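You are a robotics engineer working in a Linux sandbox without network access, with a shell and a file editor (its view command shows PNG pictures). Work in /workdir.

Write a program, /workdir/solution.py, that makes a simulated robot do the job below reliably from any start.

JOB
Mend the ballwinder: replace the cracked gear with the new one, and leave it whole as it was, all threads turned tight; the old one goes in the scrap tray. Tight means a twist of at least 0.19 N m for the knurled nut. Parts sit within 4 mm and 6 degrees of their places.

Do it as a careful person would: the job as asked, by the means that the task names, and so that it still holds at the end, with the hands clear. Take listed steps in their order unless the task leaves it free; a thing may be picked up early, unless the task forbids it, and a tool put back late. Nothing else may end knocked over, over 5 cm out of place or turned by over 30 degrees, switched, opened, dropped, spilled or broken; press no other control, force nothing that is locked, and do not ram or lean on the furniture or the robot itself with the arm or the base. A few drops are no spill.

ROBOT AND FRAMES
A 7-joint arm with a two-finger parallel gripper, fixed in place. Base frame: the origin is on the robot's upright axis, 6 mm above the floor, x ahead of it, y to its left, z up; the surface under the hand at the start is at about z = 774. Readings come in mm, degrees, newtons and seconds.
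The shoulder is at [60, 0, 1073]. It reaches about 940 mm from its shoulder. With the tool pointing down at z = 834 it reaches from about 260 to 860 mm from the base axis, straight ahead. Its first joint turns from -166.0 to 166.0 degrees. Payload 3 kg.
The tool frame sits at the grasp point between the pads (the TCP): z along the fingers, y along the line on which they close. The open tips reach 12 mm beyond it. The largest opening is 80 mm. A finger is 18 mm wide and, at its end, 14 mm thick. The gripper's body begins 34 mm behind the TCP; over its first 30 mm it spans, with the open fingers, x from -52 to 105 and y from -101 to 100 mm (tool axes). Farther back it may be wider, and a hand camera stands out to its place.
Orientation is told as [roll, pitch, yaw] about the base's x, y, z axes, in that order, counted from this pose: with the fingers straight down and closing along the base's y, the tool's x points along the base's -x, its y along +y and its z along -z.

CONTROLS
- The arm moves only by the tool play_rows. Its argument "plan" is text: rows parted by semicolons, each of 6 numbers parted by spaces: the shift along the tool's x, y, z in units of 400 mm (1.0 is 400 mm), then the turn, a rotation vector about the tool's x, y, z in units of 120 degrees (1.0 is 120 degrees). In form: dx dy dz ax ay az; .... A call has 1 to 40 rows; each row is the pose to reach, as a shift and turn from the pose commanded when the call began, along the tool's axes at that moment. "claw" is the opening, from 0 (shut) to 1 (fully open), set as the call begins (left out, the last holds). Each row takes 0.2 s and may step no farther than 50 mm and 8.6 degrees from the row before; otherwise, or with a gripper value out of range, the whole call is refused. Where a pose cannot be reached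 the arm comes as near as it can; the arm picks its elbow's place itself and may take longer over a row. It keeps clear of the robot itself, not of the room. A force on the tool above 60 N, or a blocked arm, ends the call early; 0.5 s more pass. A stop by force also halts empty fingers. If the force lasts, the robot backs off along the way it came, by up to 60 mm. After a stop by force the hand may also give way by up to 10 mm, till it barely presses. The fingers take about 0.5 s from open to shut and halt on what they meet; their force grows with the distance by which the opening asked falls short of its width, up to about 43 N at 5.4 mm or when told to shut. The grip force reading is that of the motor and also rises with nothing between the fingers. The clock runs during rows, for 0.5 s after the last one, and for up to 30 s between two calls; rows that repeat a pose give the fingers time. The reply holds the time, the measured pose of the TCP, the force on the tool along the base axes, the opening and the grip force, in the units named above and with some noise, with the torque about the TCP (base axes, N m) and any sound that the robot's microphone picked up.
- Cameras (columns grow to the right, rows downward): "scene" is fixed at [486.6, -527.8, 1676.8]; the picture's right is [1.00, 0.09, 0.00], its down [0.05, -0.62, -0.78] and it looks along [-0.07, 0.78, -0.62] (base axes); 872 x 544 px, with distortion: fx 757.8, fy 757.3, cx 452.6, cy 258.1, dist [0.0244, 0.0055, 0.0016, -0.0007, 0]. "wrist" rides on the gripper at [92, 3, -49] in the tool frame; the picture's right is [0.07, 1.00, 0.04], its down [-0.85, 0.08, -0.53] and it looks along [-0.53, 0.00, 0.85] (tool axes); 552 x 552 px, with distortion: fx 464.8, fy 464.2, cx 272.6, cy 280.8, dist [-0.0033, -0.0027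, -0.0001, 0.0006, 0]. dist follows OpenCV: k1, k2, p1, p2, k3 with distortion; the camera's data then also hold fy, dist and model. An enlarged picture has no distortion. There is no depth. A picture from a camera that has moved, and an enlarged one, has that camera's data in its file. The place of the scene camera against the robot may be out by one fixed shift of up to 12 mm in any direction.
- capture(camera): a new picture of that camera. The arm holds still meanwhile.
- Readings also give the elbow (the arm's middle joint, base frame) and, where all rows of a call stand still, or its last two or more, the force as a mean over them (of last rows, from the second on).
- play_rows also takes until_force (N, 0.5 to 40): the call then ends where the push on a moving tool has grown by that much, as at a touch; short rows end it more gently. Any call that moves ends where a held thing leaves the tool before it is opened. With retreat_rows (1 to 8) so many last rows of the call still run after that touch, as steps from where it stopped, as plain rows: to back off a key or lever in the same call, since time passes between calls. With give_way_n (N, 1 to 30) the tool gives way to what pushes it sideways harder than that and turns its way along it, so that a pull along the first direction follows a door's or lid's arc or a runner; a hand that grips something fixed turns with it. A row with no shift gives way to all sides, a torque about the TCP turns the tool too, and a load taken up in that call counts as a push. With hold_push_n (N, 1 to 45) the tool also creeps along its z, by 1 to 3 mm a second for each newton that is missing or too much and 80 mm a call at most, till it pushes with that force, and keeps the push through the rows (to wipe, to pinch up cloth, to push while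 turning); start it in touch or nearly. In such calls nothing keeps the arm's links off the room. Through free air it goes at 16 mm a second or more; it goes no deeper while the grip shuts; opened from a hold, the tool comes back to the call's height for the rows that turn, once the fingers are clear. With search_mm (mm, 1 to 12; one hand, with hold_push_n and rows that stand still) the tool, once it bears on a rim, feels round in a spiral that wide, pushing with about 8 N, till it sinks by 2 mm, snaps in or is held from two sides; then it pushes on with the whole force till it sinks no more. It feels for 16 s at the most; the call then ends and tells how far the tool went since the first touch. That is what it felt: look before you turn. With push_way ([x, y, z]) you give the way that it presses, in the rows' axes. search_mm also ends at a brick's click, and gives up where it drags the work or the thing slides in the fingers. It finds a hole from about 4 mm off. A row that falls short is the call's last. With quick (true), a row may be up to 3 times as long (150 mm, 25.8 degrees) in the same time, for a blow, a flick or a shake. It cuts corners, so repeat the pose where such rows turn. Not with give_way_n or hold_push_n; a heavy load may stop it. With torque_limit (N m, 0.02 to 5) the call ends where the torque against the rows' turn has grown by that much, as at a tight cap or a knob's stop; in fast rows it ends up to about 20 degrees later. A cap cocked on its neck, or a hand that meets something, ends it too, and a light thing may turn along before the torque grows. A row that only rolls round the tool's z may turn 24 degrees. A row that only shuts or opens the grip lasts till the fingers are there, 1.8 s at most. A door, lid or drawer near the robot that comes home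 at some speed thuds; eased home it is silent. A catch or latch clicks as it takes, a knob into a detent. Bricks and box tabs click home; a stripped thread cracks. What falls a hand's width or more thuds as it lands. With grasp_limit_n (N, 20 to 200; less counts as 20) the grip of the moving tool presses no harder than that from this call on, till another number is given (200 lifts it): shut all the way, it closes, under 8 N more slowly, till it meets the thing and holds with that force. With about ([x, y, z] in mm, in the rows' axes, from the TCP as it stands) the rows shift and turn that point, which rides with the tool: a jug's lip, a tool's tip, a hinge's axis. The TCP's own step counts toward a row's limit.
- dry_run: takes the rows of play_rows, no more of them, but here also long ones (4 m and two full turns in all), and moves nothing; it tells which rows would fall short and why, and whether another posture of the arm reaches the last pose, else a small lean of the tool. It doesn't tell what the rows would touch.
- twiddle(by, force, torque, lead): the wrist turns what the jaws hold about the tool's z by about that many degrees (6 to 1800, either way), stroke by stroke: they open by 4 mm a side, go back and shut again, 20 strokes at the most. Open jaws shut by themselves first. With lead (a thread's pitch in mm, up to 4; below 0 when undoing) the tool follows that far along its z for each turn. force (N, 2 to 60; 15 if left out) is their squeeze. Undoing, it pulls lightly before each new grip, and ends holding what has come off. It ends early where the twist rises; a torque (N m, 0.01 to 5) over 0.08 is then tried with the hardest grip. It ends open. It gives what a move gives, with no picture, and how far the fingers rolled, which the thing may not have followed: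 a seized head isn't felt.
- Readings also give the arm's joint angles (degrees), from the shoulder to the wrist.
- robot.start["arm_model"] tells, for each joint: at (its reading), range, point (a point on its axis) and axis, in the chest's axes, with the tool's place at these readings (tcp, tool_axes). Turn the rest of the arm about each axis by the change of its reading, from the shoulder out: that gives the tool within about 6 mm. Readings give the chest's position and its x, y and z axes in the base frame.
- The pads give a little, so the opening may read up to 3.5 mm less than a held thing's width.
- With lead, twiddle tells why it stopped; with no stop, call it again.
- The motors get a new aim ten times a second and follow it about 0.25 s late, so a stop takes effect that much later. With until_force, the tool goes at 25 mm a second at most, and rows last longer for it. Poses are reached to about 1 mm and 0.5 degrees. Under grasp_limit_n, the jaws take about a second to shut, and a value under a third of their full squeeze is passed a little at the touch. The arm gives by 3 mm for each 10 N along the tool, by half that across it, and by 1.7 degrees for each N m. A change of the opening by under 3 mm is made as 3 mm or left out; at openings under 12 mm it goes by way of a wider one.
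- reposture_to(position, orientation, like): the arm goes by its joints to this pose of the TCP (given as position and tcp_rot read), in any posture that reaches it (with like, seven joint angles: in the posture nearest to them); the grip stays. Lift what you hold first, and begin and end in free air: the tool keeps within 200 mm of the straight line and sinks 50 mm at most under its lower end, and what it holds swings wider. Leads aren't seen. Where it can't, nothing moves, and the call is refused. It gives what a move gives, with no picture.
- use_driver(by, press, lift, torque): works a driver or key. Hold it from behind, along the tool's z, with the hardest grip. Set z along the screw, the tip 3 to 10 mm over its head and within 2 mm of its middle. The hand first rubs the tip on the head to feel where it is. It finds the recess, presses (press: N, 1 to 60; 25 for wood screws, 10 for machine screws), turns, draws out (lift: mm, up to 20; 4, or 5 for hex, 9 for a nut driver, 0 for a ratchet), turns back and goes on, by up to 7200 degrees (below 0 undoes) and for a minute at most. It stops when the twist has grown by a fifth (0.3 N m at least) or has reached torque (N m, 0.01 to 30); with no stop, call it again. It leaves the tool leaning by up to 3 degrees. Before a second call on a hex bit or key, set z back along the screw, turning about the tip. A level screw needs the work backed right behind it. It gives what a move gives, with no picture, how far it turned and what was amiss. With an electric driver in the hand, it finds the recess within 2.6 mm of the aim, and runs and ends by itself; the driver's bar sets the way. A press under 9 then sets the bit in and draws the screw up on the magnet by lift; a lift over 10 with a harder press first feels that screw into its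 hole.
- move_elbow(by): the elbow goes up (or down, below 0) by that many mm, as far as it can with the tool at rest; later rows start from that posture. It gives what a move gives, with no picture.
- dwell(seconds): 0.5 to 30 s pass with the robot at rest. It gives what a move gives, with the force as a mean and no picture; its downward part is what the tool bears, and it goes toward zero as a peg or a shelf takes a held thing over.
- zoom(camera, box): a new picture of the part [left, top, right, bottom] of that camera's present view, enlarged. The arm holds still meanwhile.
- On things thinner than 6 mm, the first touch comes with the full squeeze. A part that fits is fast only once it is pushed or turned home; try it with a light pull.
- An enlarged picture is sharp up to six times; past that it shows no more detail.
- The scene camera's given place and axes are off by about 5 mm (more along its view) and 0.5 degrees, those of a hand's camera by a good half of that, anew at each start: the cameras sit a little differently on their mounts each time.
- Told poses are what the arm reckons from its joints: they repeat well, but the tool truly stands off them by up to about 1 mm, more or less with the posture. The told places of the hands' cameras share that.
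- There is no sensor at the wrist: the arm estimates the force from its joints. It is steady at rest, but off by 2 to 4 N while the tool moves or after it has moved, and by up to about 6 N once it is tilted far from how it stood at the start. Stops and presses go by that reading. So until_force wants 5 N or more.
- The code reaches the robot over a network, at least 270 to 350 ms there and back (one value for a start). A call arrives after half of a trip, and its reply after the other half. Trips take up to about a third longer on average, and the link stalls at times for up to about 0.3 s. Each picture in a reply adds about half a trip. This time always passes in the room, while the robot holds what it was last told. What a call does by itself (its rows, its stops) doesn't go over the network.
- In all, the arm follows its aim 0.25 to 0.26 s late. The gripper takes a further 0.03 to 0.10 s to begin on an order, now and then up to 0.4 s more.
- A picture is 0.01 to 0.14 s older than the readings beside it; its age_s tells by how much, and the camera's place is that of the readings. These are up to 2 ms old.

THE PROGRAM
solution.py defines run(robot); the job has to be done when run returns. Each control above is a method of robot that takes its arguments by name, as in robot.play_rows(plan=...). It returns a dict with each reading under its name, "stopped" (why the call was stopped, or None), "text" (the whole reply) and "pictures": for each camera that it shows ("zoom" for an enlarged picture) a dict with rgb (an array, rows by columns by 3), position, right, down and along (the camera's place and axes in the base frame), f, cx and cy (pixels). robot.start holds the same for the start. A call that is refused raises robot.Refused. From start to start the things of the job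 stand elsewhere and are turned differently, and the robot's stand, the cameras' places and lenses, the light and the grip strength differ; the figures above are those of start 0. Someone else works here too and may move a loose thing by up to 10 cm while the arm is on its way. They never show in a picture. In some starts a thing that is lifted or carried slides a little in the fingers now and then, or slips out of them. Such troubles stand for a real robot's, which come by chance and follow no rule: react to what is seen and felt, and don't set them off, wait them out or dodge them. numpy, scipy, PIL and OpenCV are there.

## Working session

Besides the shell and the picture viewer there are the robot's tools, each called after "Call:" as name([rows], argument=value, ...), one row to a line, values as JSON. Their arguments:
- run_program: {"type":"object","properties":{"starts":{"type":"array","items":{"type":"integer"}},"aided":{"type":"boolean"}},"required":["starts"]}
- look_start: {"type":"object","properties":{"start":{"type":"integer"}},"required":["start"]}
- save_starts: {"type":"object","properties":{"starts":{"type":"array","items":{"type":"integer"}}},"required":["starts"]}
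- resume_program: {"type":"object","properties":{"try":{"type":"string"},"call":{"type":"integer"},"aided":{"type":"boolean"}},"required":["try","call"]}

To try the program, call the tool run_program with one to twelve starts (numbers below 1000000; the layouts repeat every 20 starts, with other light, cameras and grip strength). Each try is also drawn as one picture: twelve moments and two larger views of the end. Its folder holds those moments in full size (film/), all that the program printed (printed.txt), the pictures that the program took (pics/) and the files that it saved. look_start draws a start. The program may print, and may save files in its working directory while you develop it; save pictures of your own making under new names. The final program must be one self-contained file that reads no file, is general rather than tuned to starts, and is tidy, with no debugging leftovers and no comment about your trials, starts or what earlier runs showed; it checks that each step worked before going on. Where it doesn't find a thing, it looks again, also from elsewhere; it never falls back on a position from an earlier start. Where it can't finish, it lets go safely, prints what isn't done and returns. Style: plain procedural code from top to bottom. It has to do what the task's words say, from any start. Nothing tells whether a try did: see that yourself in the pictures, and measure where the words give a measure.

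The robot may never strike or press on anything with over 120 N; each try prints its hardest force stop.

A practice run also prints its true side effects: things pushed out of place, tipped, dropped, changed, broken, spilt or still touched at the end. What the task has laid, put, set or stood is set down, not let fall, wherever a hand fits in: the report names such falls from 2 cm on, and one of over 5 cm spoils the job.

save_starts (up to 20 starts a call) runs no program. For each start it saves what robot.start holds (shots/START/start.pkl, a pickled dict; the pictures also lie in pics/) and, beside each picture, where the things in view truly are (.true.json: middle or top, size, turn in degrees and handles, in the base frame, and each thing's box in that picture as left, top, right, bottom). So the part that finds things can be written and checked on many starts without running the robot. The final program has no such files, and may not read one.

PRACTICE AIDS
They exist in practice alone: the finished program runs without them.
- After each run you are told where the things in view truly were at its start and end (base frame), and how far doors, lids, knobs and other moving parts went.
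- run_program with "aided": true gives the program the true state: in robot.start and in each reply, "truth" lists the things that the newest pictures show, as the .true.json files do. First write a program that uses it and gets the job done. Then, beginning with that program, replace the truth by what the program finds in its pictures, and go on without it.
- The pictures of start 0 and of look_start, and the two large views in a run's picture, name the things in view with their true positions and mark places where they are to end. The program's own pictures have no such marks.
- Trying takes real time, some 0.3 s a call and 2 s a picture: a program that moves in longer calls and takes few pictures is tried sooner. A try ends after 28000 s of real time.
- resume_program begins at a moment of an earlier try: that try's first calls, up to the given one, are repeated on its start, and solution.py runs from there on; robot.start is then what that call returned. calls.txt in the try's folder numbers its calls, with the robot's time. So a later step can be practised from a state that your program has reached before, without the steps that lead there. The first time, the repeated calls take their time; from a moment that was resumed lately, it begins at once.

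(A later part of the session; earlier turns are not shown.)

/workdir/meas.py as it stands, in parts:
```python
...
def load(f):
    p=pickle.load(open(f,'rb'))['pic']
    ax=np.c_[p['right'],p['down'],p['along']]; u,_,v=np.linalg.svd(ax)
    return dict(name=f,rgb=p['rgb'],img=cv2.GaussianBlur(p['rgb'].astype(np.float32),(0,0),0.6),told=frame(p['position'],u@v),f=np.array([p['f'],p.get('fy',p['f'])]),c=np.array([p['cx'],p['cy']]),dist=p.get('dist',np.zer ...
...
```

```bash
cd /workdir && cat src/f_handle.py src/g_run.py src/z_dev.py
```

```text
# ---------------------------------------------------------------- the nut

MOST_TURNS = 12
SNUG, TIGHT = 0.12, 0.28  # N m; TIGHT leaves room over the 0.19 asked for the error of the reading


def rolls(pose, degrees, twist=23.9):
    count = int(np.ceil(abs(degrees) / twist))
    return [pose] + [spun(pose, degrees * (step + 1) / count) for step in range(count)]


def unscrew(job):
    """Turns the gripped nut off in strokes, pulling lightly, and ends holding it."""
    start, stroke = job['aim'], 165
    play(job, [raised(start, -3)] + rolls(raised(start, -3), 40, 8))
    loosened = 40
    for _ in range(MOST_TURNS * 360 // stroke):
        start = raised(start, stroke / 360 * THREAD_LEAD)
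        end = spun(start, stroke)
        play(job, [job['aim']] * 3 + rolls(raised(spun(start, loosened), 1), stroke - loosened)
             + [raised(end, 2)] * 2, claw=0.0)
        if job['reading']['gripper_width'] < 0.7 * PARTS['nut']['width']:
            raise Mishap('the fingers lost the nut')
        if job['reading']['position'][2] > end[2, 3] + 1.2 and not feel(job, raised(end, 8), force=5, stride=0.8):
            return
        play(job, way(job['aim'], end) + [end] + rolls(end, -stroke), claw=opening(job, 'nut') / 80)
        loosened = 0
    raise Mishap('the nut does not come off')


def nut_swing(job):
    """The hand's first yaw for a stroke on the nut and the stroke's length, keeping it clear of the spool."""
    seat = seat_of(job, 'nut')
    first = yaw_of(seat) + 48
    return first, float(np.clip(wrist_turn(hand(seat[:3, 3], first)) + 155, 35, 94))


def screw_on(job):
    """Runs the nut down with a light grip, then tightens it in small steps. The torque reading drifts, so the
    twist is taken as what it drops by when the fingers let go."""
    first, swing = nut_swing(job)
    start, twists, turned = hand(job['aim'][:3, 3], first), [0.0], 0.0
    while turned < MOST_TURNS * 360 and sum(twist > SNUG for twist in twists) < 20:
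        snug = twists[-1] > SNUG
        rows = [start] * 4 + rolls(raised(start, -3 if snug else -1.7), -6 if snug else -swing, 12)
        play(job, rows, claw=0.0, grasp_limit_n=200 if snug else 20, torque_limit=0.55 if snug else 0.25)
        job['held'], loaded = None, job['reading']
        if loaded['gripper_width'] < 0.7 * PARTS['nut']['width']:
            raise Mishap('the fingers lost the nut')
        set_jaws(job, opening(job, 'nut'))
        twists.append(loaded['ft_torque'][2] - job['reading']['ft_torque'][2])
        if min(twists[-2:]) > TIGHT:
            return
        stroke = wrap(first - hand_yaw(job['aim']))
        start, turned = raised(start, -stroke / 360 * THREAD_LEAD), turned + stroke
        play(job, rolls(spun(start, -stroke), stroke))
    raise Mishap('the nut does not come tight')


# ---------------------------------------------------------------- taking and placing

def usual_grip(job, name):
    """A part's pose in the tool frame."""
    height = (PARTS[name]['grip'] - FINGERTIP) * job['scale'] + FINGERTIP
    return np.linalg.inv(hand(height * UP, PARTS[name]['across']))


def hand_on(job, name, pose, grip):
    """The handiest pose of the hand that has the part at this pose, or at one that is as good."""
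    turns = np.arange(0, 360, PARTS[name]['period'])
    return handiest(job, name, [spun(pose, angle) @ np.linalg.inv(grip) for angle in turns])


def pose_on_winder(job, view, name):
    """How well a part is seen at its seat, and its pose there. Without the nut, the crank droops."""
    seat, shape = seat_of(job, name), PARTS[name]['shape']
    view = behind(job, view, shape_of(job, 'winder', name), job['where']['winder'])
    droops = range(0, 25, 4) if name == 'crank' else [0]
    guesses = [seat @ drooping(droop) for droop in droops]
    spread = (0.5, 0.3, 0.5, 0.5, 2, 2) if name == 'crank' else (0.3, 0.3, 1, 0.3, 0.3, 0.3)
    pose, quality = max((fit(job, view, shape, guess, spread, seat[:3, :3]) for guess in guesses),
                        key=lambda item: item[1])
    return quality, pose


def take(job, name):
    fitted, grip, gap = name in job['fitted'], usual_grip(job, name), opening(job, name)

    def hand_pose():
        pose = hand_on(job, name, seat_of(job, name) if fitted else job['where'][name], grip)
        return spun(pose, -90 - wrist_turn(pose)) if fitted and name == 'nut' else pose

    view = approach(job, 'winder' if fitted else name, hand_pose, claw=1.0)
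    goal = hand_pose()
    if fitted and name == 'crank':
        pose = pose_on_winder(job, view, name)[1]
        job['crank turn'] = wrap(yaw_of(pose) - yaw_of(job['where']['winder']))
        goal = spun(goal, job['crank turn'])
        grip = np.linalg.inv(goal) @ pose
    set_jaws(job, gap)
    short = lower(job, goal, 10, 0)
    if short > 3:
        raise Mishap(f'the fingers were held up over the {name}')
    if abs(set_jaws(job, 0) - PARTS[name]['width'] * job['scale']) > 3:
        raise Mishap(f'the fingers did not close on the {name}')
    if fitted and name == 'nut':
        unscrew(job)
    job['held'], job['grip'] = name, grip
    if fitted:
        job['fitted'].remove(name)
        rise = (PARTS[name]['clear'] - PARTS[name]['seat'][2]) * job['scale'] + 5
        if feel(job, raised(job['aim'], rise), stride=3):
            raise Mishap(f'the {name} is stuck')


def let_go(job):
    name, job['held'] = job['held'], None
    job['where'][name] = tool_pose(job['reading']) @ job['grip']
    set_jaws(job, opening(job, name))
    feel(job, raised(job['aim'], 30), stride=5)
    travel(job, job['aim'])


def park(job, name):
    travel(job, hand_on(job, name, job['parking'][name], job['grip']))
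    look(job)
    short = lower(job, hand_on(job, name, job['parking'][name], job['grip']), 10, 12)
    if abs(short) > 10:
        raise Mishap(f'the {name} did not meet the table where it should')
    let_go(job)
    job['where'][name] = level(job['where'][name][:3, 3], yaw_of(job['where'][name]))
    sightings_of(job, look(job), name, 12)


def scrap(job, name):
    def hand_pose():
        return hand_on(job, name, raised(job['where']['tray'], 3), job['grip'])

    approach(job, 'tray', hand_pose)
    if abs(lower(job, hand_pose(), 22, 8)) > 7:
        raise Mishap('the old gear did not meet the floor of the tray')
    let_go(job)
    sightings_of(job, look(job), name, 12)


def mount(job, name):
    def hand_pose(yaw=0.0):
        pose = hand_on(job, name, spun(seat_of(job, name), yaw), job['grip'])
        if name == 'nut':
            pose = spun(pose @ job['grip'], nut_swing(job)[0] - hand_yaw(pose)) @ np.linalg.inv(job['grip'])
        return pose

    view = approach(job, 'winder', hand_pose)
    yaw = job['crank turn'] if name == 'crank' else 0.0
    if name == 'new gear':
        view = behind(job, view, CASE, job['where']['winder'])
        wave = sum(tooth_wave(job, view, on_winder(job, (x, 0, 15.1)), radius, teeth)
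                   for x, radius, teeth in ((CRANK_X, 33, 28), (SPOOL_X, 13.7, 12)))
        yaw = -np.degrees(np.angle(wave)) / 20
    depth = (PARTS[name]['clear'] - PARTS[name]['seat'][2]) * job['scale']
    short = lower(job, hand_pose(yaw), depth + 5, 5)
    if short > (9.5 if name == 'nut' else 2.5):
        raise Mishap(f'the {name} does not go onto its seat')
    if name == 'crank':
        play(job, way(job['aim'], spun(job['aim'], -yaw)))
    if name == 'nut':
        screw_on(job)
        job['held'] = name
    job['fitted'].append(name)
    let_go(job)
    view = approach(job, 'winder', lambda: job['aim'], claw=1.0)
    pose_on_winder(job, view, name)


# ---------------------------------------------------------------- the job

STEPS = [(park, 'spool'), (park, 'nut'), (park, 'crank'), (park, 'cover'), (scrap, 'old gear'),
         (mount, 'new gear'), (mount, 'cover'), (mount, 'spool'), (mount, 'crank'), (mount, 'nut')]


def carry_out(job, place, name):
    for attempt in range(3):
        try:
            if job['held'] != name:
                take(job, name)
            return place(job, name)
        except Mishap as mishap:
            print('call', _D['n'], mishap)
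            _log('!!', mishap)
            look(job)
            if attempt == 2 or 'not found' in str(mishap):
                raise
            if not job['held']:
                set_jaws(job, opening(job, name))
            feel(job, raised(job['aim'], 30), stride=4)


def run(robot):
    job = {'robot': robot, 'reading': robot.start, 'aim': tool_pose(robot.start), 'mount': np.eye(4), 'scale': 1.0,
           'where': {}, 'parking': {}, 'fitted': ['old gear', 'cover', 'spool', 'crank', 'nut'], 'held': None,
           'lost': set(), 'tray side': 80.0}
    try:
        survey(job)
        done(job)
        for place, name in STEPS:
            carry_out(job, place, name)
    except Mishap as mishap:
        print('Not done:', mishap)
        travel(job, job['aim'])
        look(job)
    travel(job, raised(job['aim'], 100))
    look(job)


# ---- dev hooks
import pickle as _pk, time as _tm
_D = dict(n=0, truth={})
def _truth(r):
    for t in r.get('truth') or []:
        _D['truth'][t['name']] = t
class _Spy:
    def __init__(s, robot): s.r = robot; s.start = robot.start; s.Refused = robot.Refused
    def capture(s, camera):
        _D['n'] += 1; r = s.r.capture(camera=camera); _truth(r); _D['last'] = r; return r
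    def play_rows(s, **kw):
        _D['n'] += 1; r = s.r.play_rows(**kw); _truth(r)
        known = ('time','position','tcp_rot','wrist_force','ft_torque','gripper_width','grasp_force','elbow','chest position','chest axes','joint angles',"joints allow a turn about the tool's z of")
        with open('log.txt', 'a') as f:
            print(_D['n'], 'rows', kw['plan'].count(';') + 1, {k: (round(float(v), 2)) for k, v in kw.items() if k != 'plan'}, 't', r['time'], r['position'], r['tcp_rot'], 'F', r['wrist_force'], 'Tz', r['ft_torque'][2], 'w', r['gripper_width'],
                  [l for l in r['text'].split('\n') if l.split(':')[0] not in known], file=f)
        job = _D.get('job')
        if job and job['held'] and r.get('truth'):
            t = [t for t in r['truth'] if t['name'] == _NAMES[job['held']]]
            if t:
                tool = tool_pose(r); v = (GEAR if 'gear' in job['held'] else PARTS[job['held']]['shape'])['start']
                off = apply(np.linalg.inv(tool), t[0]['centre']) - apply(sized(job, job['grip']), (v.min(0) + v.max(0)) / 2)
                dt = t[0]['tilt'] - tilt_of(tool @ job['grip'])
                if np.linalg.norm(off) > 2.2 or abs(dt) > 2.5:
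                    _log('   INHAND', _D['n'], off.round(1), 'tilt', t[0]['tilt'], 'yaw', round(wrap(t[0]['yaw'] - yaw_of(tool @ job['grip']))))
        return r
_NAMES = {'spool': 'winding spool', 'nut': 'knurled nut', 'crank': 'crank', 'cover': 'gear cover', 'old gear': 'cracked gear', 'new gear': 'new gear'}
def _log(*a):
    with open('log.txt', 'a') as f: print(*a, file=f)
_take = take_picture
def take_picture(job, camera):
    view = _take(job, camera); _D['job'] = job
    r = _D['last']; pic = dict(r['pictures'][camera]); pic['rgb'] = cv2.imencode('.png', np.asarray(pic['rgb']))[1]
    _pk.dump(dict(pic=pic, camera=camera, truth=r.get('truth'), job={k: ({a: b for a, b in v.items() if a != 'pictures'} if k == 'reading' else v) for k, v in job.items() if k != 'robot'}), open('p%03d.pkl' % _D['n'], 'wb'))
    _log(_D['n'], 'picture', camera)
    return view
_match = match
def match(job, view, shape, guess, reach, swing, *a, **k):
    m = _match(job, view, shape, guess, reach, swing, *a, **k)
    _log('   match', len(shape['start']), reach, swing, [round(q, 2) for q, _ in m[:3]], difference(m[0][1], guess).round(1))
    return m
_feel = feel
def feel(job, goal, *a, **k):
    s = _feel(job, goal, *a, **k)
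    _log('   feel', s, 'short by', round(job['aim'][2, 3] - goal[2, 3], 1))
    return s
def done(job):
    T = _D['truth']; w = job['where']['winder']
    if T:
        c = T['gear cover']; b = T['ballwinder base']; B = T.get('purple project board')
        print('scale %.3f true %.3f' % (job['scale'], c['size'][0] / 180), 'err', (w[:3, 3] - [*c['centre'][:2], b['foot_top_z'][0]]).round(1), 'yaw', round(wrap(yaw_of(w) - b['yaw']), 1), 'mount', difference(job['mount'], np.eye(4)).round(1),
          'board', (job['board'][:2, 3] - B['centre'][:2]).round(), round(wrap(yaw_of(job['board']) - B['yaw']), 1), job['board size'].round(), B['size'])
_run = run
def run(robot):
    _run(_Spy(robot))
def _wrap(fname, show=None):
    f = globals()[fname]
    def g(job, *a, **k):
        if not show: _log('>>', fname, *[x for x in a if isinstance(x, str)])
        r = f(job, *a, **k)
        if show: _log('   ' + fname, *[x for x in a if isinstance(x, str)], show(job, r, *a))
        return r
    g.__name__ = fname
    globals()[fname] = g
for _n in ('take', 'park', 'scrap', 'mount', 'seek', 'unscrew', 'screw_on'): _wrap(_n)
_wrap('lower', lambda job, r, *a: round(r, 1))
_wrap('pose_on_winder', lambda job, r, view, name: (round(r[0], 2), difference(np.linalg.inv(seat_of(job, name)) @ r[1], np.eye(4)).round(1)))
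STEPS = [(globals()[s[0].__name__],) + tuple(s[1:]) for s in STEPS]
np.set_printoptions(suppress=True, linewidth=200, legacy='1.25')
```

```bash
cd /workdir; cat lg.py sh.py tr.py exp.py off.py
```

```text
import sys,re
# compact log view: lg.py run [from_call to_call] [-r for rows]
run=sys.argv[1]; a=int(sys.argv[2]) if len(sys.argv)>2 else 0; b=int(sys.argv[3]) if len(sys.argv)>3 else 9999
rows='-r' in sys.argv; n=0
out=''
for l in open(f'/workdir/runs/{run}/log.txt'):
    m=re.match(r'(\d+) (rows|picture)',l)
    if m: n=int(m[1])
    if not a<=n<=b: continue
    l=re.sub(r'\s+',' ',l).strip().replace('[ ','[').replace(' ]',']').replace("'",'').replace(',','').replace(' []','').replace(' {}','')
    if m and m[2]=='rows':
        if rows: out+='\n'+l[:230]
    elif m: out+=f' |p{n}'
    elif l.startswith('>>'): out+=f'\n{n} '+l
    else: out+='; '+l
print(out)
# sh.py cols size run:n,n,n ...   (o = overlay known things)
from off import *
ims=[]
for a in sys.argv[3:]:
    if a=='o': continue
    r,ns=a.split(':'); r=glob.glob(f'/workdir/runs/{r}')[0]
    for n in ns.split(','):
        job,v,T=P(f'{r}/p{int(n):03d}.pkl'); it=[]
        if 'o' in sys.argv:
            it=[(shape_of(job,'winder'),job['where']['winder'])]
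            if job['held']: it.append((PARTS[job['held']]['shape'],tool_pose(job['reading'])@job['grip']))
        ims.append(draw(job,v,it,label=r[-8:]+' '+n))
sheet(ims,int(sys.argv[1]),int(sys.argv[2]))
# tr.py run from to name... : truth at pictures
from off import *
for f in pics(sys.argv[1]):
    n=int(f.split('/p')[-1][:-4])
    if int(sys.argv[2])<=n<=int(sys.argv[3]):
        T=pickle.load(open(f,'rb'))['truth']
        print(n,*[f"{k}{[int(x) for x in t['centre']]} y{t['yaw']:.0f} t{t['tilt']} f{t['foot_top_z'][0]:.0f};" for k in sys.argv[4:] for t in T if k in t['name'] and 'centre' in t])
# exp.py pkl < body : builds a dev solution that starts from a saved job
import sys,os,pickle,base64,textwrap
os.system('python3 /workdir/build.py dev')
job=pickle.load(open(sys.argv[1],'rb'))['job']
body=sys.stdin.read()
open('/workdir/solution.py','a').write(f'''
import base64
def tell(job, tag, *names):
    r = job['reading']
    print(tag, r['position'], r['tcp_rot'], 'F', r['wrist_force'], 'Tz', r['ft_torque'][2], 'w', r['gripper_width'], (r['stopped'] or '')[:150],
          *[f"{{k}}{{[int(x) for x in t['centre']]}} y{{t['yaw']:.0f}} t{{t['tilt']}} f{{t['foot_top_z'][0]:.0f}};" for k in names for t in r['truth'] if k in t['name'] and 'centre' in t])
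def run(robot):
    job = _pk.loads(base64.b64decode({base64.b64encode(pickle.dumps(job))!r}))
    job.update(robot=_Spy(robot), reading=robot.start, aim=tool_pose(robot.start))
'''+textwrap.indent(body,'    '))
import os; os.system('python3 /workdir/build.py off')
from sol_off import *
import sol_off as S
import pickle,time,glob,json,sys
np.set_printoptions(suppress=True,linewidth=200,legacy='1.25')
class Cam:
    def __init__(s,pic): s.pic=pic
    def capture(s,camera): return dict(pictures={camera:s.pic})
def P(f):
    d=pickle.load(open(f,'rb')); pic=dict(d['pic']); pic['rgb']=cv2.imdecode(pic['rgb'],1)
    job=dict(d['job'],robot=Cam(pic))
    return job,take_picture(job,d['camera']),{t['name']:t for t in d['truth'] or []}
def pics(run): return sorted(glob.glob(f'/workdir/runs/{run}/p[0-9]*.pkl'),key=lambda f:int(f.split('/p')[-1][:-4]))
def draw(job,v,items,scale=1,label=None):
    im=cv2.resize(v['image'].clip(0,255).astype(np.uint8)[...,::-1],None,fx=scale,fy=scale,interpolation=cv2.INTER_CUBIC)
    for k,(sh,pose) in enumerate(items):
        pts,_=outline(job,v,sh,pose)
        for u in project(job,v,apply(sized(job,pose),pts)):
            u=(u+.5)*scale-.5
            cv2.circle(im,(int(round(u[0])),int(round(u[1]))),1,[(0,0,255),(0,255,0),(255,0,255),(0,255,255)][k%4],-1)
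    if label: cv2.putText(im,label,(4,18),0,0.6,(0,255,255),2)
    return im
def sheet(ims,cols,size=None,out='/workdir/v/a.png'):
    if size: ims=[cv2.resize(i,(size,size*ims[0].shape[0]//ims[0].shape[1]),interpolation=cv2.INTER_AREA) for i in ims]
    ims=list(ims)+[np.zeros_like(ims[0])]*(-len(ims)%cols)
    cv2.imwrite(out,np.vstack([np.hstack(ims[k:k+cols]) for k in range(0,len(ims),cols)]))
```

View /workdir/start0/pics/000_scene.png

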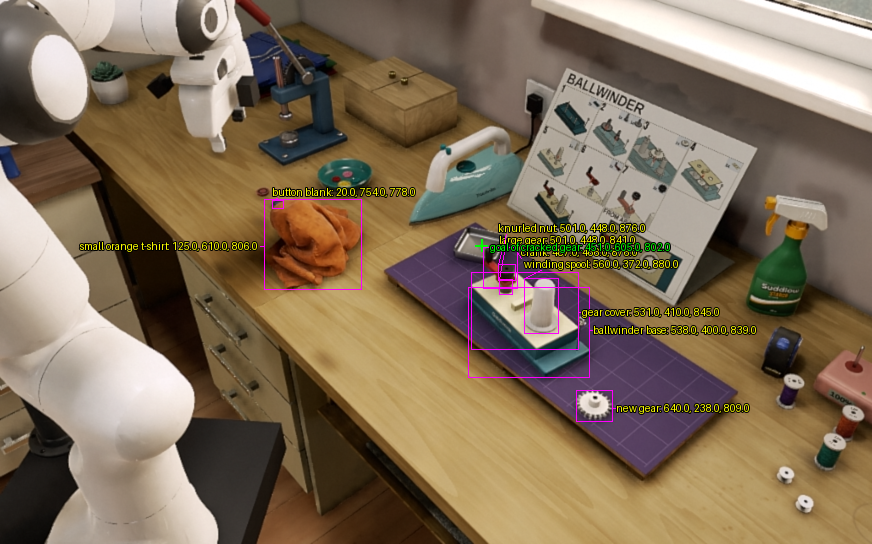

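```bash
cd /workdir && python3 - <<'E'
import json,glob
for s in range(20):
    T={}
    for f in glob.glob(f'shots/{s}/pics/*.true.json'):
        d=json.load(open(f))
        for t in (d if isinstance(d,list) else d.get('things',d)):
            T[t['name']]=t
    o=f'{s} '
    for k in ('new gear','gear cover','scrap tray','crank'):
        t=T.get(k)
        if t: o+=f"{k}: {[int(x) for x in t.get('centre',[])]} sz{t.get('size')} y{t.get('yaw')} t{t.get('tilt')} | "
    print(o)
E
python3 lg.py 015_start4 | cut -c1-400
```

```text
0 new gear: [640, 238, 809] sz[52.0, 52.0, 21.0] y65.0 t0 | gear cover: [531, 410, 845] sz[180.0, 84.0, 15.0] y-52.0 t0 | crank: [487, 466, 876] sz[70.0, 25.0, 35.0] y128.0 t0 | 
1 new gear: [577, 78, 821] sz[53.0, 53.0, 22.0] y115.0 t0 | gear cover: [481, 297, 857] sz[187.0, 87.0, 16.0] y-34.0 t0 | scrap tray: [375, 484, 820] sz[79.0, 79.0, 21.0] y130.0 t0 | crank: [420, 339, 890] sz[73.0, 26.0, 37.0] y146.0 t0 | 
2 new gear: [407, 535, 821] sz[50.0, 50.0, 21.0] y133.0 t0 | gear cover: [229, 537, 855] sz[176.0, 82.0, 15.0] y6.0 t0 | scrap tray: [-4, 636, 821] sz[82.0, 82.0, 21.0] y168.0 t0 | crank: [160, 530, 886] sz[68.0, 24.0, 35.0] y-174.0 t0 | 
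3 new gear: [440, 521, 804] sz[50.0, 50.0, 21.0] y150.0 t0 | gear cover: [204, 610, 839] sz[177.0, 83.0, 15.0] y-16.0 t0 | scrap tray: [17, 624, 803] sz[80.0, 80.0, 19.0] y3.0 t0 | crank: [137, 628, 869] sz[69.0, 24.0, 35.0] y165.0 t0 | 
4 new gear: [472, 595, 809] sz[53.0, 53.0, 22.0] y-175.0 t0 | gear cover: [273, 647, 845] sz[185.0, 86.0, 16.0] y-20.0 t0 | scrap tray: [79, 709, 808] sz[89.0, 89.0, 20.0] y144.0 t0 | crank: [205, 672, 877] sz[72.0, 26.0, 36.0] y160.0 t0 | 
5 new gear: [648, 149, 805] sz[50.0, 50.0, 21.0] y-153.0 t0 | gear cover: [542, 351, 840] sz[177.0, 83.0, 15.0] y-35.0 t0 | crank: [485, 391, 871] sz[69.0, 24.0, 35.0] y145.0 t0 | 
6 new gear: [568, -241, 811] sz[50.0, 50.0, 21.0] y-89.0 t0 | gear cover: [595, -36, 845] sz[176.0, 82.0, 15.0] y-104.0 t0 | scrap tray: [675, 155, 810] sz[82.0, 82.0, 19.0] y-89.0 t0 | crank: [611, 31, 876] sz[68.0, 24.0, 35.0] y76.0 t0 | 
7 new gear: [665, 313, 819] sz[52.0, 52.0, 21.0] y74.0 t0 | gear cover: [514, 507, 854] sz[180.0, 84.0, 15.0] y-37.0 t0 | scrap tray: [415, 670, 818] sz[82.0, 82.0, 19.0] y-146.0 t0 | crank: [457, 550, 886] sz[70.0, 25.0, 36.0] y143.0 t0 | 
8 new gear: [453, 526, 815] sz[52.0, 52.0, 21.0] y16.0 t0 | gear cover: [215, 613, 851] sz[181.0, 85.0, 15.0] y-21.0 t0 | scrap tray: [60, 691, 814] sz[82.0, 82.0, 19.0] y-122.0 t0 | crank: [148, 638, 882] sz[70.0, 25.0, 36.0] y159.0 t0 | 
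9 new gear: [652, 114, 806] sz[53.0, 53.0, 22.0] y-36.0 t0 | gear cover: [577, 313, 843] sz[184.0, 86.0, 16.0] y-70.0 t0 | scrap tray: [459, 496, 806] sz[84.0, 84.0, 21.0] y-121.0 t0 | crank: [552, 381, 875] sz[72.0, 26.0, 36.0] y110.0 t0 | 
10 new gear: [671, 281, 823] sz[53.0, 53.0, 22.0] y-86.0 t0 | gear cover: [569, 478, 859] sz[186.0, 87.0, 16.0] y-23.0 t0 | crank: [502, 507, 891] sz[72.0, 26.0, 37.0] y157.0 t0 | 
11 new gear: [497, -358, 815] sz[52.0, 52.0, 21.0] y24.0 t0 | gear cover: [572, -134, 851] sz[184.0, 86.0, 16.0] y-67.0 t0 | crank: [543, -68, 883] sz[71.0, 25.0, 36.0] y113.0 t0 | 
12 new gear: [412, 539, 807] sz[53.0, 53.0, 22.0] y-138.0 t0 | gear cover: [228, 583, 844] sz[186.0, 87.0, 16.0] y1.0 t0 | scrap tray: [24, 637, 807] sz[91.0, 91.0, 21.0] y-2.0 t0 | crank: [155, 582, 876] sz[72.0, 26.0, 37.0] y-179.0 t0 | 
13 new gear: [457, 657, 810] sz[52.0, 52.0, 21.0] y55.0 t0 | gear cover: [240, 708, 846] sz[183.0, 86.0, 16.0] y24.0 t0 | scrap tray: [56, 781, 809] sz[85.0, 85.0, 19.0] y103.0 t0 | crank: [174, 678, 878] sz[71.0, 25.0, 36.0] y-156.0 t0 | 
14 new gear: [645, 143, 824] sz[51.0, 51.0, 21.0] y35.0 t0 | gear cover: [528, 319, 859] sz[178.0, 83.0, 15.0] y-49.0 t0 | crank: [481, 371, 890] sz[69.0, 25.0, 35.0] y131.0 t0 | 
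15 new gear: [459, 507, 817] sz[54.0, 54.0, 22.0] y55.0 t0 | gear cover: [253, 620, 854] sz[188.0, 88.0, 16.0] y-4.0 t0 | scrap tray: [73, 624, 817] sz[87.0, 87.0, 21.0] y66.0 t0 | crank: [179, 625, 887] sz[73.0, 26.0, 37.0] y176.0 t0 | 
16 new gear: [405, 606, 812] sz[53.0, 53.0, 22.0] y37.0 t0 | gear cover: [239, 638, 849] sz[184.0, 86.0, 16.0] y-5.0 t0 | scrap tray: [-5, 703, 811] sz[83.0, 83.0, 19.0] y-172.0 t0 | crank: [167, 645, 880] sz[71.0, 25.0, 36.0] y175.0 t0 | 
17 new gear: [566, -228, 805] sz[51.0, 51.0, 21.0] y3.0 t0 | gear cover: [566, -14, 840] sz[179.0, 84.0, 15.0] y-88.0 t0 | scrap tray: [643, 178, 805] sz[81.0, 81.0, 21.0] y28.0 t0 | crank: [564, 57, 871] sz[69.0, 25.0, 35.0] y92.0 t0 | 
18 new gear: [510, -293, 807] sz[52.0, 52.0, 21.0] y141.0 t0 | gear cover: [570, -93, 843] sz[183.0, 86.0, 16.0] y-79.0 t0 | scrap tray: [627, 117, 806] sz[91.0, 91.0, 20.0] y171.0 t0 | crank: [556, -23, 875] sz[71.0, 25.0, 36.0] y101.0 t0 | 
19 new gear: [612, 104, 820] sz[50.0, 50.0, 21.0] y-126.0 t0 | gear cover: [557, 275, 854] sz[176.0, 82.0, 15.0] y-28.0 t0 | scrap tray: [431, 472, 819] sz[91.0, 91.0, 19.0] y130.0 t0 | crank: [496, 308, 885] sz[68.0, 24.0, 35.0] y152.0 t0 | 
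 |p1 |p2 |p4; match 1984 150 40 [0.4 0.38 0.27] [-50.9 -2.9 -4.9 -1.1 0.4 -16.1]; match 1984 150 40 [0.42 0.35 0.35] [-36.1 -13.6 -1. -0.2 -0.3 -16.3]; match 1984 150 40 [0.68 0.39 0.37] [-38.9 -22.6 12.1 -0.2 -0.2 -16.2]; match 1984 150 40 [0.69 0.41 0.37] [-38.9 -22.8 0.4 -0.2 -0.3 -16.3]; match 1984 150 40 [0.67 0.34 0.3] [-38.9 -23.1 -11.2 -0.3 -0.3 -16.3] |p6; match 1984 36 2 [0.55] [-7.7 6. 
20 >> seek tray; match 16 250 45 [0.86 0.86 0.85] [-58.5 38.7 -0. 0. 0. -32.3]; match 16 250 45 [0.56 0.55 0.54] [-59. 40. -0. 0. 0. -32.1]; match 16 250 45 [0.74 0.55 0.46] [-156. -39.5 -0.1 0. 0. -2.2]; match 16 250 45 [0.56 0.54 0.39] [-62.7 38.7 -0. 0. 0. -32.1]; match 16 250 45 [0.73 0.72 0.61] [-59.9 44.4 0. 0. 0. -32.5]; match 16 250 45 [0.63 0.61 0.56] [-60.8 50.7 0.1 0. 0. -32.4]; match 1
20 >> seek new gear; match 288 250 0 [0.78 0.44 0.44] [-27.2 -39.8 0. 0. 0. 0.1]
20 >> take spool |p22; match 1984 12 4 [0.81 0.38] [0.2 0.1 0.2 0. 0. 0.1]; lower 0.0; feel False short by 0.0
26 >> park spool |p28; lower 0.8; feel False short by 0.0 |p33; match 324 12 0 [0.81] [-0.3 -0.3 -0.1 0. 0. -0.]
33 >> take nut |p35; match 1660 12 4 [0.68 0.3] [-0. -0. -0.3 0. 0. -0.]; lower 0.0
38 >> unscrew; feel False short by 0.0; feel False short by 0.0
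78 >> park nut |p80; lower 1.7; feel False short by 0.0 |p85; match 360 12 0 [0.75] [0.9 0.3 -0.1 0. 0. -0.7]
85 >> take crank |p88; match 1056 12 4 [0.71] [-0.2 0.3 -0.1 0. 0. -0.1]; pose_on_winder crank (0.72 array([0.3 0.3 1.8 -1.1 -8.4 0.4])); lower 0.0; feel False short by 0.0
92 >> park crank |p94; lower 2.5; feel False short by 0.0 |p99; match 244 12 4 [0.8 0.48] [-1.1 -0.4 -0.5 0. 0. -0.6]
99 >> take cover |p101; match 1056 12 4 [0.74] [0.5 0.1 -0.3 0. 0. 0.]; lower 0.0; feel False short by 0.0
105 >> park cover |p107; lower 0.3; feel False short by 0.0 |p112; match 96 12 4 [0.81] [-0. -0.5 -0.3 0. 0. 0.]
112 >> take old gear |p114; match 960 12 4 [0.78] [-0.3 -0.4 0.5 0. 0. -0.1]; lower 0.0; feel False short by 0.0
118 >> scrap old gear |p120; match 16 12 4 [0.81] [-1.4 1.3 -0. 0. 0. 0.1]; lower 1.6; feel False short by 0.0 |p125; match 288 12 0 [0.82] [0.3 0.2 -0.3 -0. -0. -0.7]
125 >> take new gear |p127; match 288 12 0 [0.76] [0.5 0.4 0.1 0. 0. 0.6]; lower 0.0
130 >> mount new gear |p132; match 672 12 4 [0.76] [-0.1 0. 0. 0. 0. -0.]; lower 0.2; feel False short by 0.0 |p138; match 960 12 4 [0.78] [0.3 0.1 -0.1 0. 0. 0.]; pose_on_winder new gear (0.83 array([-0.  0.2 0.3 -0.  0.  0.]))
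138 >> take cover |p140; match 96 12 4 [0.81] [0.1 -0.6 -0. 0. 0. 0.]; lower 0.0
143 >> mount cover |p145; match 960 12 4 [0.6] [-0.1 0.1 0. 0. 0. 0.1]; lower -0.9; feel False short by 0.0 |p151; match 1056 12 4 [0.66] [0.6 0.4 -0.6 0. 0. 0.2]; pose_on_winder cover (0.79 array([-0.  -0.3 0.3 -0.  0.1 0.1]))
151 >> take spool |p153; match 324 12 0 [0.84] [-0.4 -0.2 0.2 0. 0. 0.5]; lower 0.0
156 >> mount spool |p158; match 1056 12 4 [0.77 0.3] [-0.1 -0.1 0.1 0. 0. -0.]; lower 1.5; feel False short by 0.0 |p164; match 1380 12 4 [0.68 0.47] [-0.1 0. 0.1 0. 0. 0.]; pose_on_winder spool (0.84 array([0.1 0.4 0.5 -0.1 -0.1 -0.]))
164 >> take crank |p166; match 244 12 4 [0.8 0.53] [-1.2 -0.3 -0.4 0. 0. -0.5]; lower 0.0
169 >> mount crank; INHAND 170 [-0.6 0.1 3.] tilt 1 yaw 180 |p171; match 1380 12 4 [0.76 0.29] [-0.2 0.1 0.2 0. 0. 0.]; INHAND 172 [-1.2 0.2 2.8] tilt 1 yaw 180; lower 2.3; INHAND 173 [-1.3 0.1 2.8] tilt 1 yaw 180; feel False short by 0.0 |p178; match 1380 12 4 [0.68 0.32] [0.1 -0. 0.3 0. 0. 0.1]; pose_on_winder crank (0.74 array([0.  -0.3 1.8 0.  -8.3 -0.1]))
178 >> take nut |p180; match 360 12 0 [0.71] [-0.2 0.1 0. 0. 0. 0.1]; lower 0.0
183 >> mount nut |p185; match 1380 12 4 [0.73] [-0.4 -0. -0.1 0. 0. 0.]; INHAND 186 [-0.7 -0. 2.3] tilt 0 yaw -22; lower 7.1
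186 >> screw_on; INHAND 187 [-0.9 -0.2 2.] tilt 0 yaw -22; feel False short by 0.0 |p304; match 1984 12 4 [0.62 0.4] [-0.4 -0.4 0.2 0. 0. 0.3]; pose_on_winder nut (0.66 array([-0.1 -0.3 -0.3 -0.  -0.1 0.])) |p306
```

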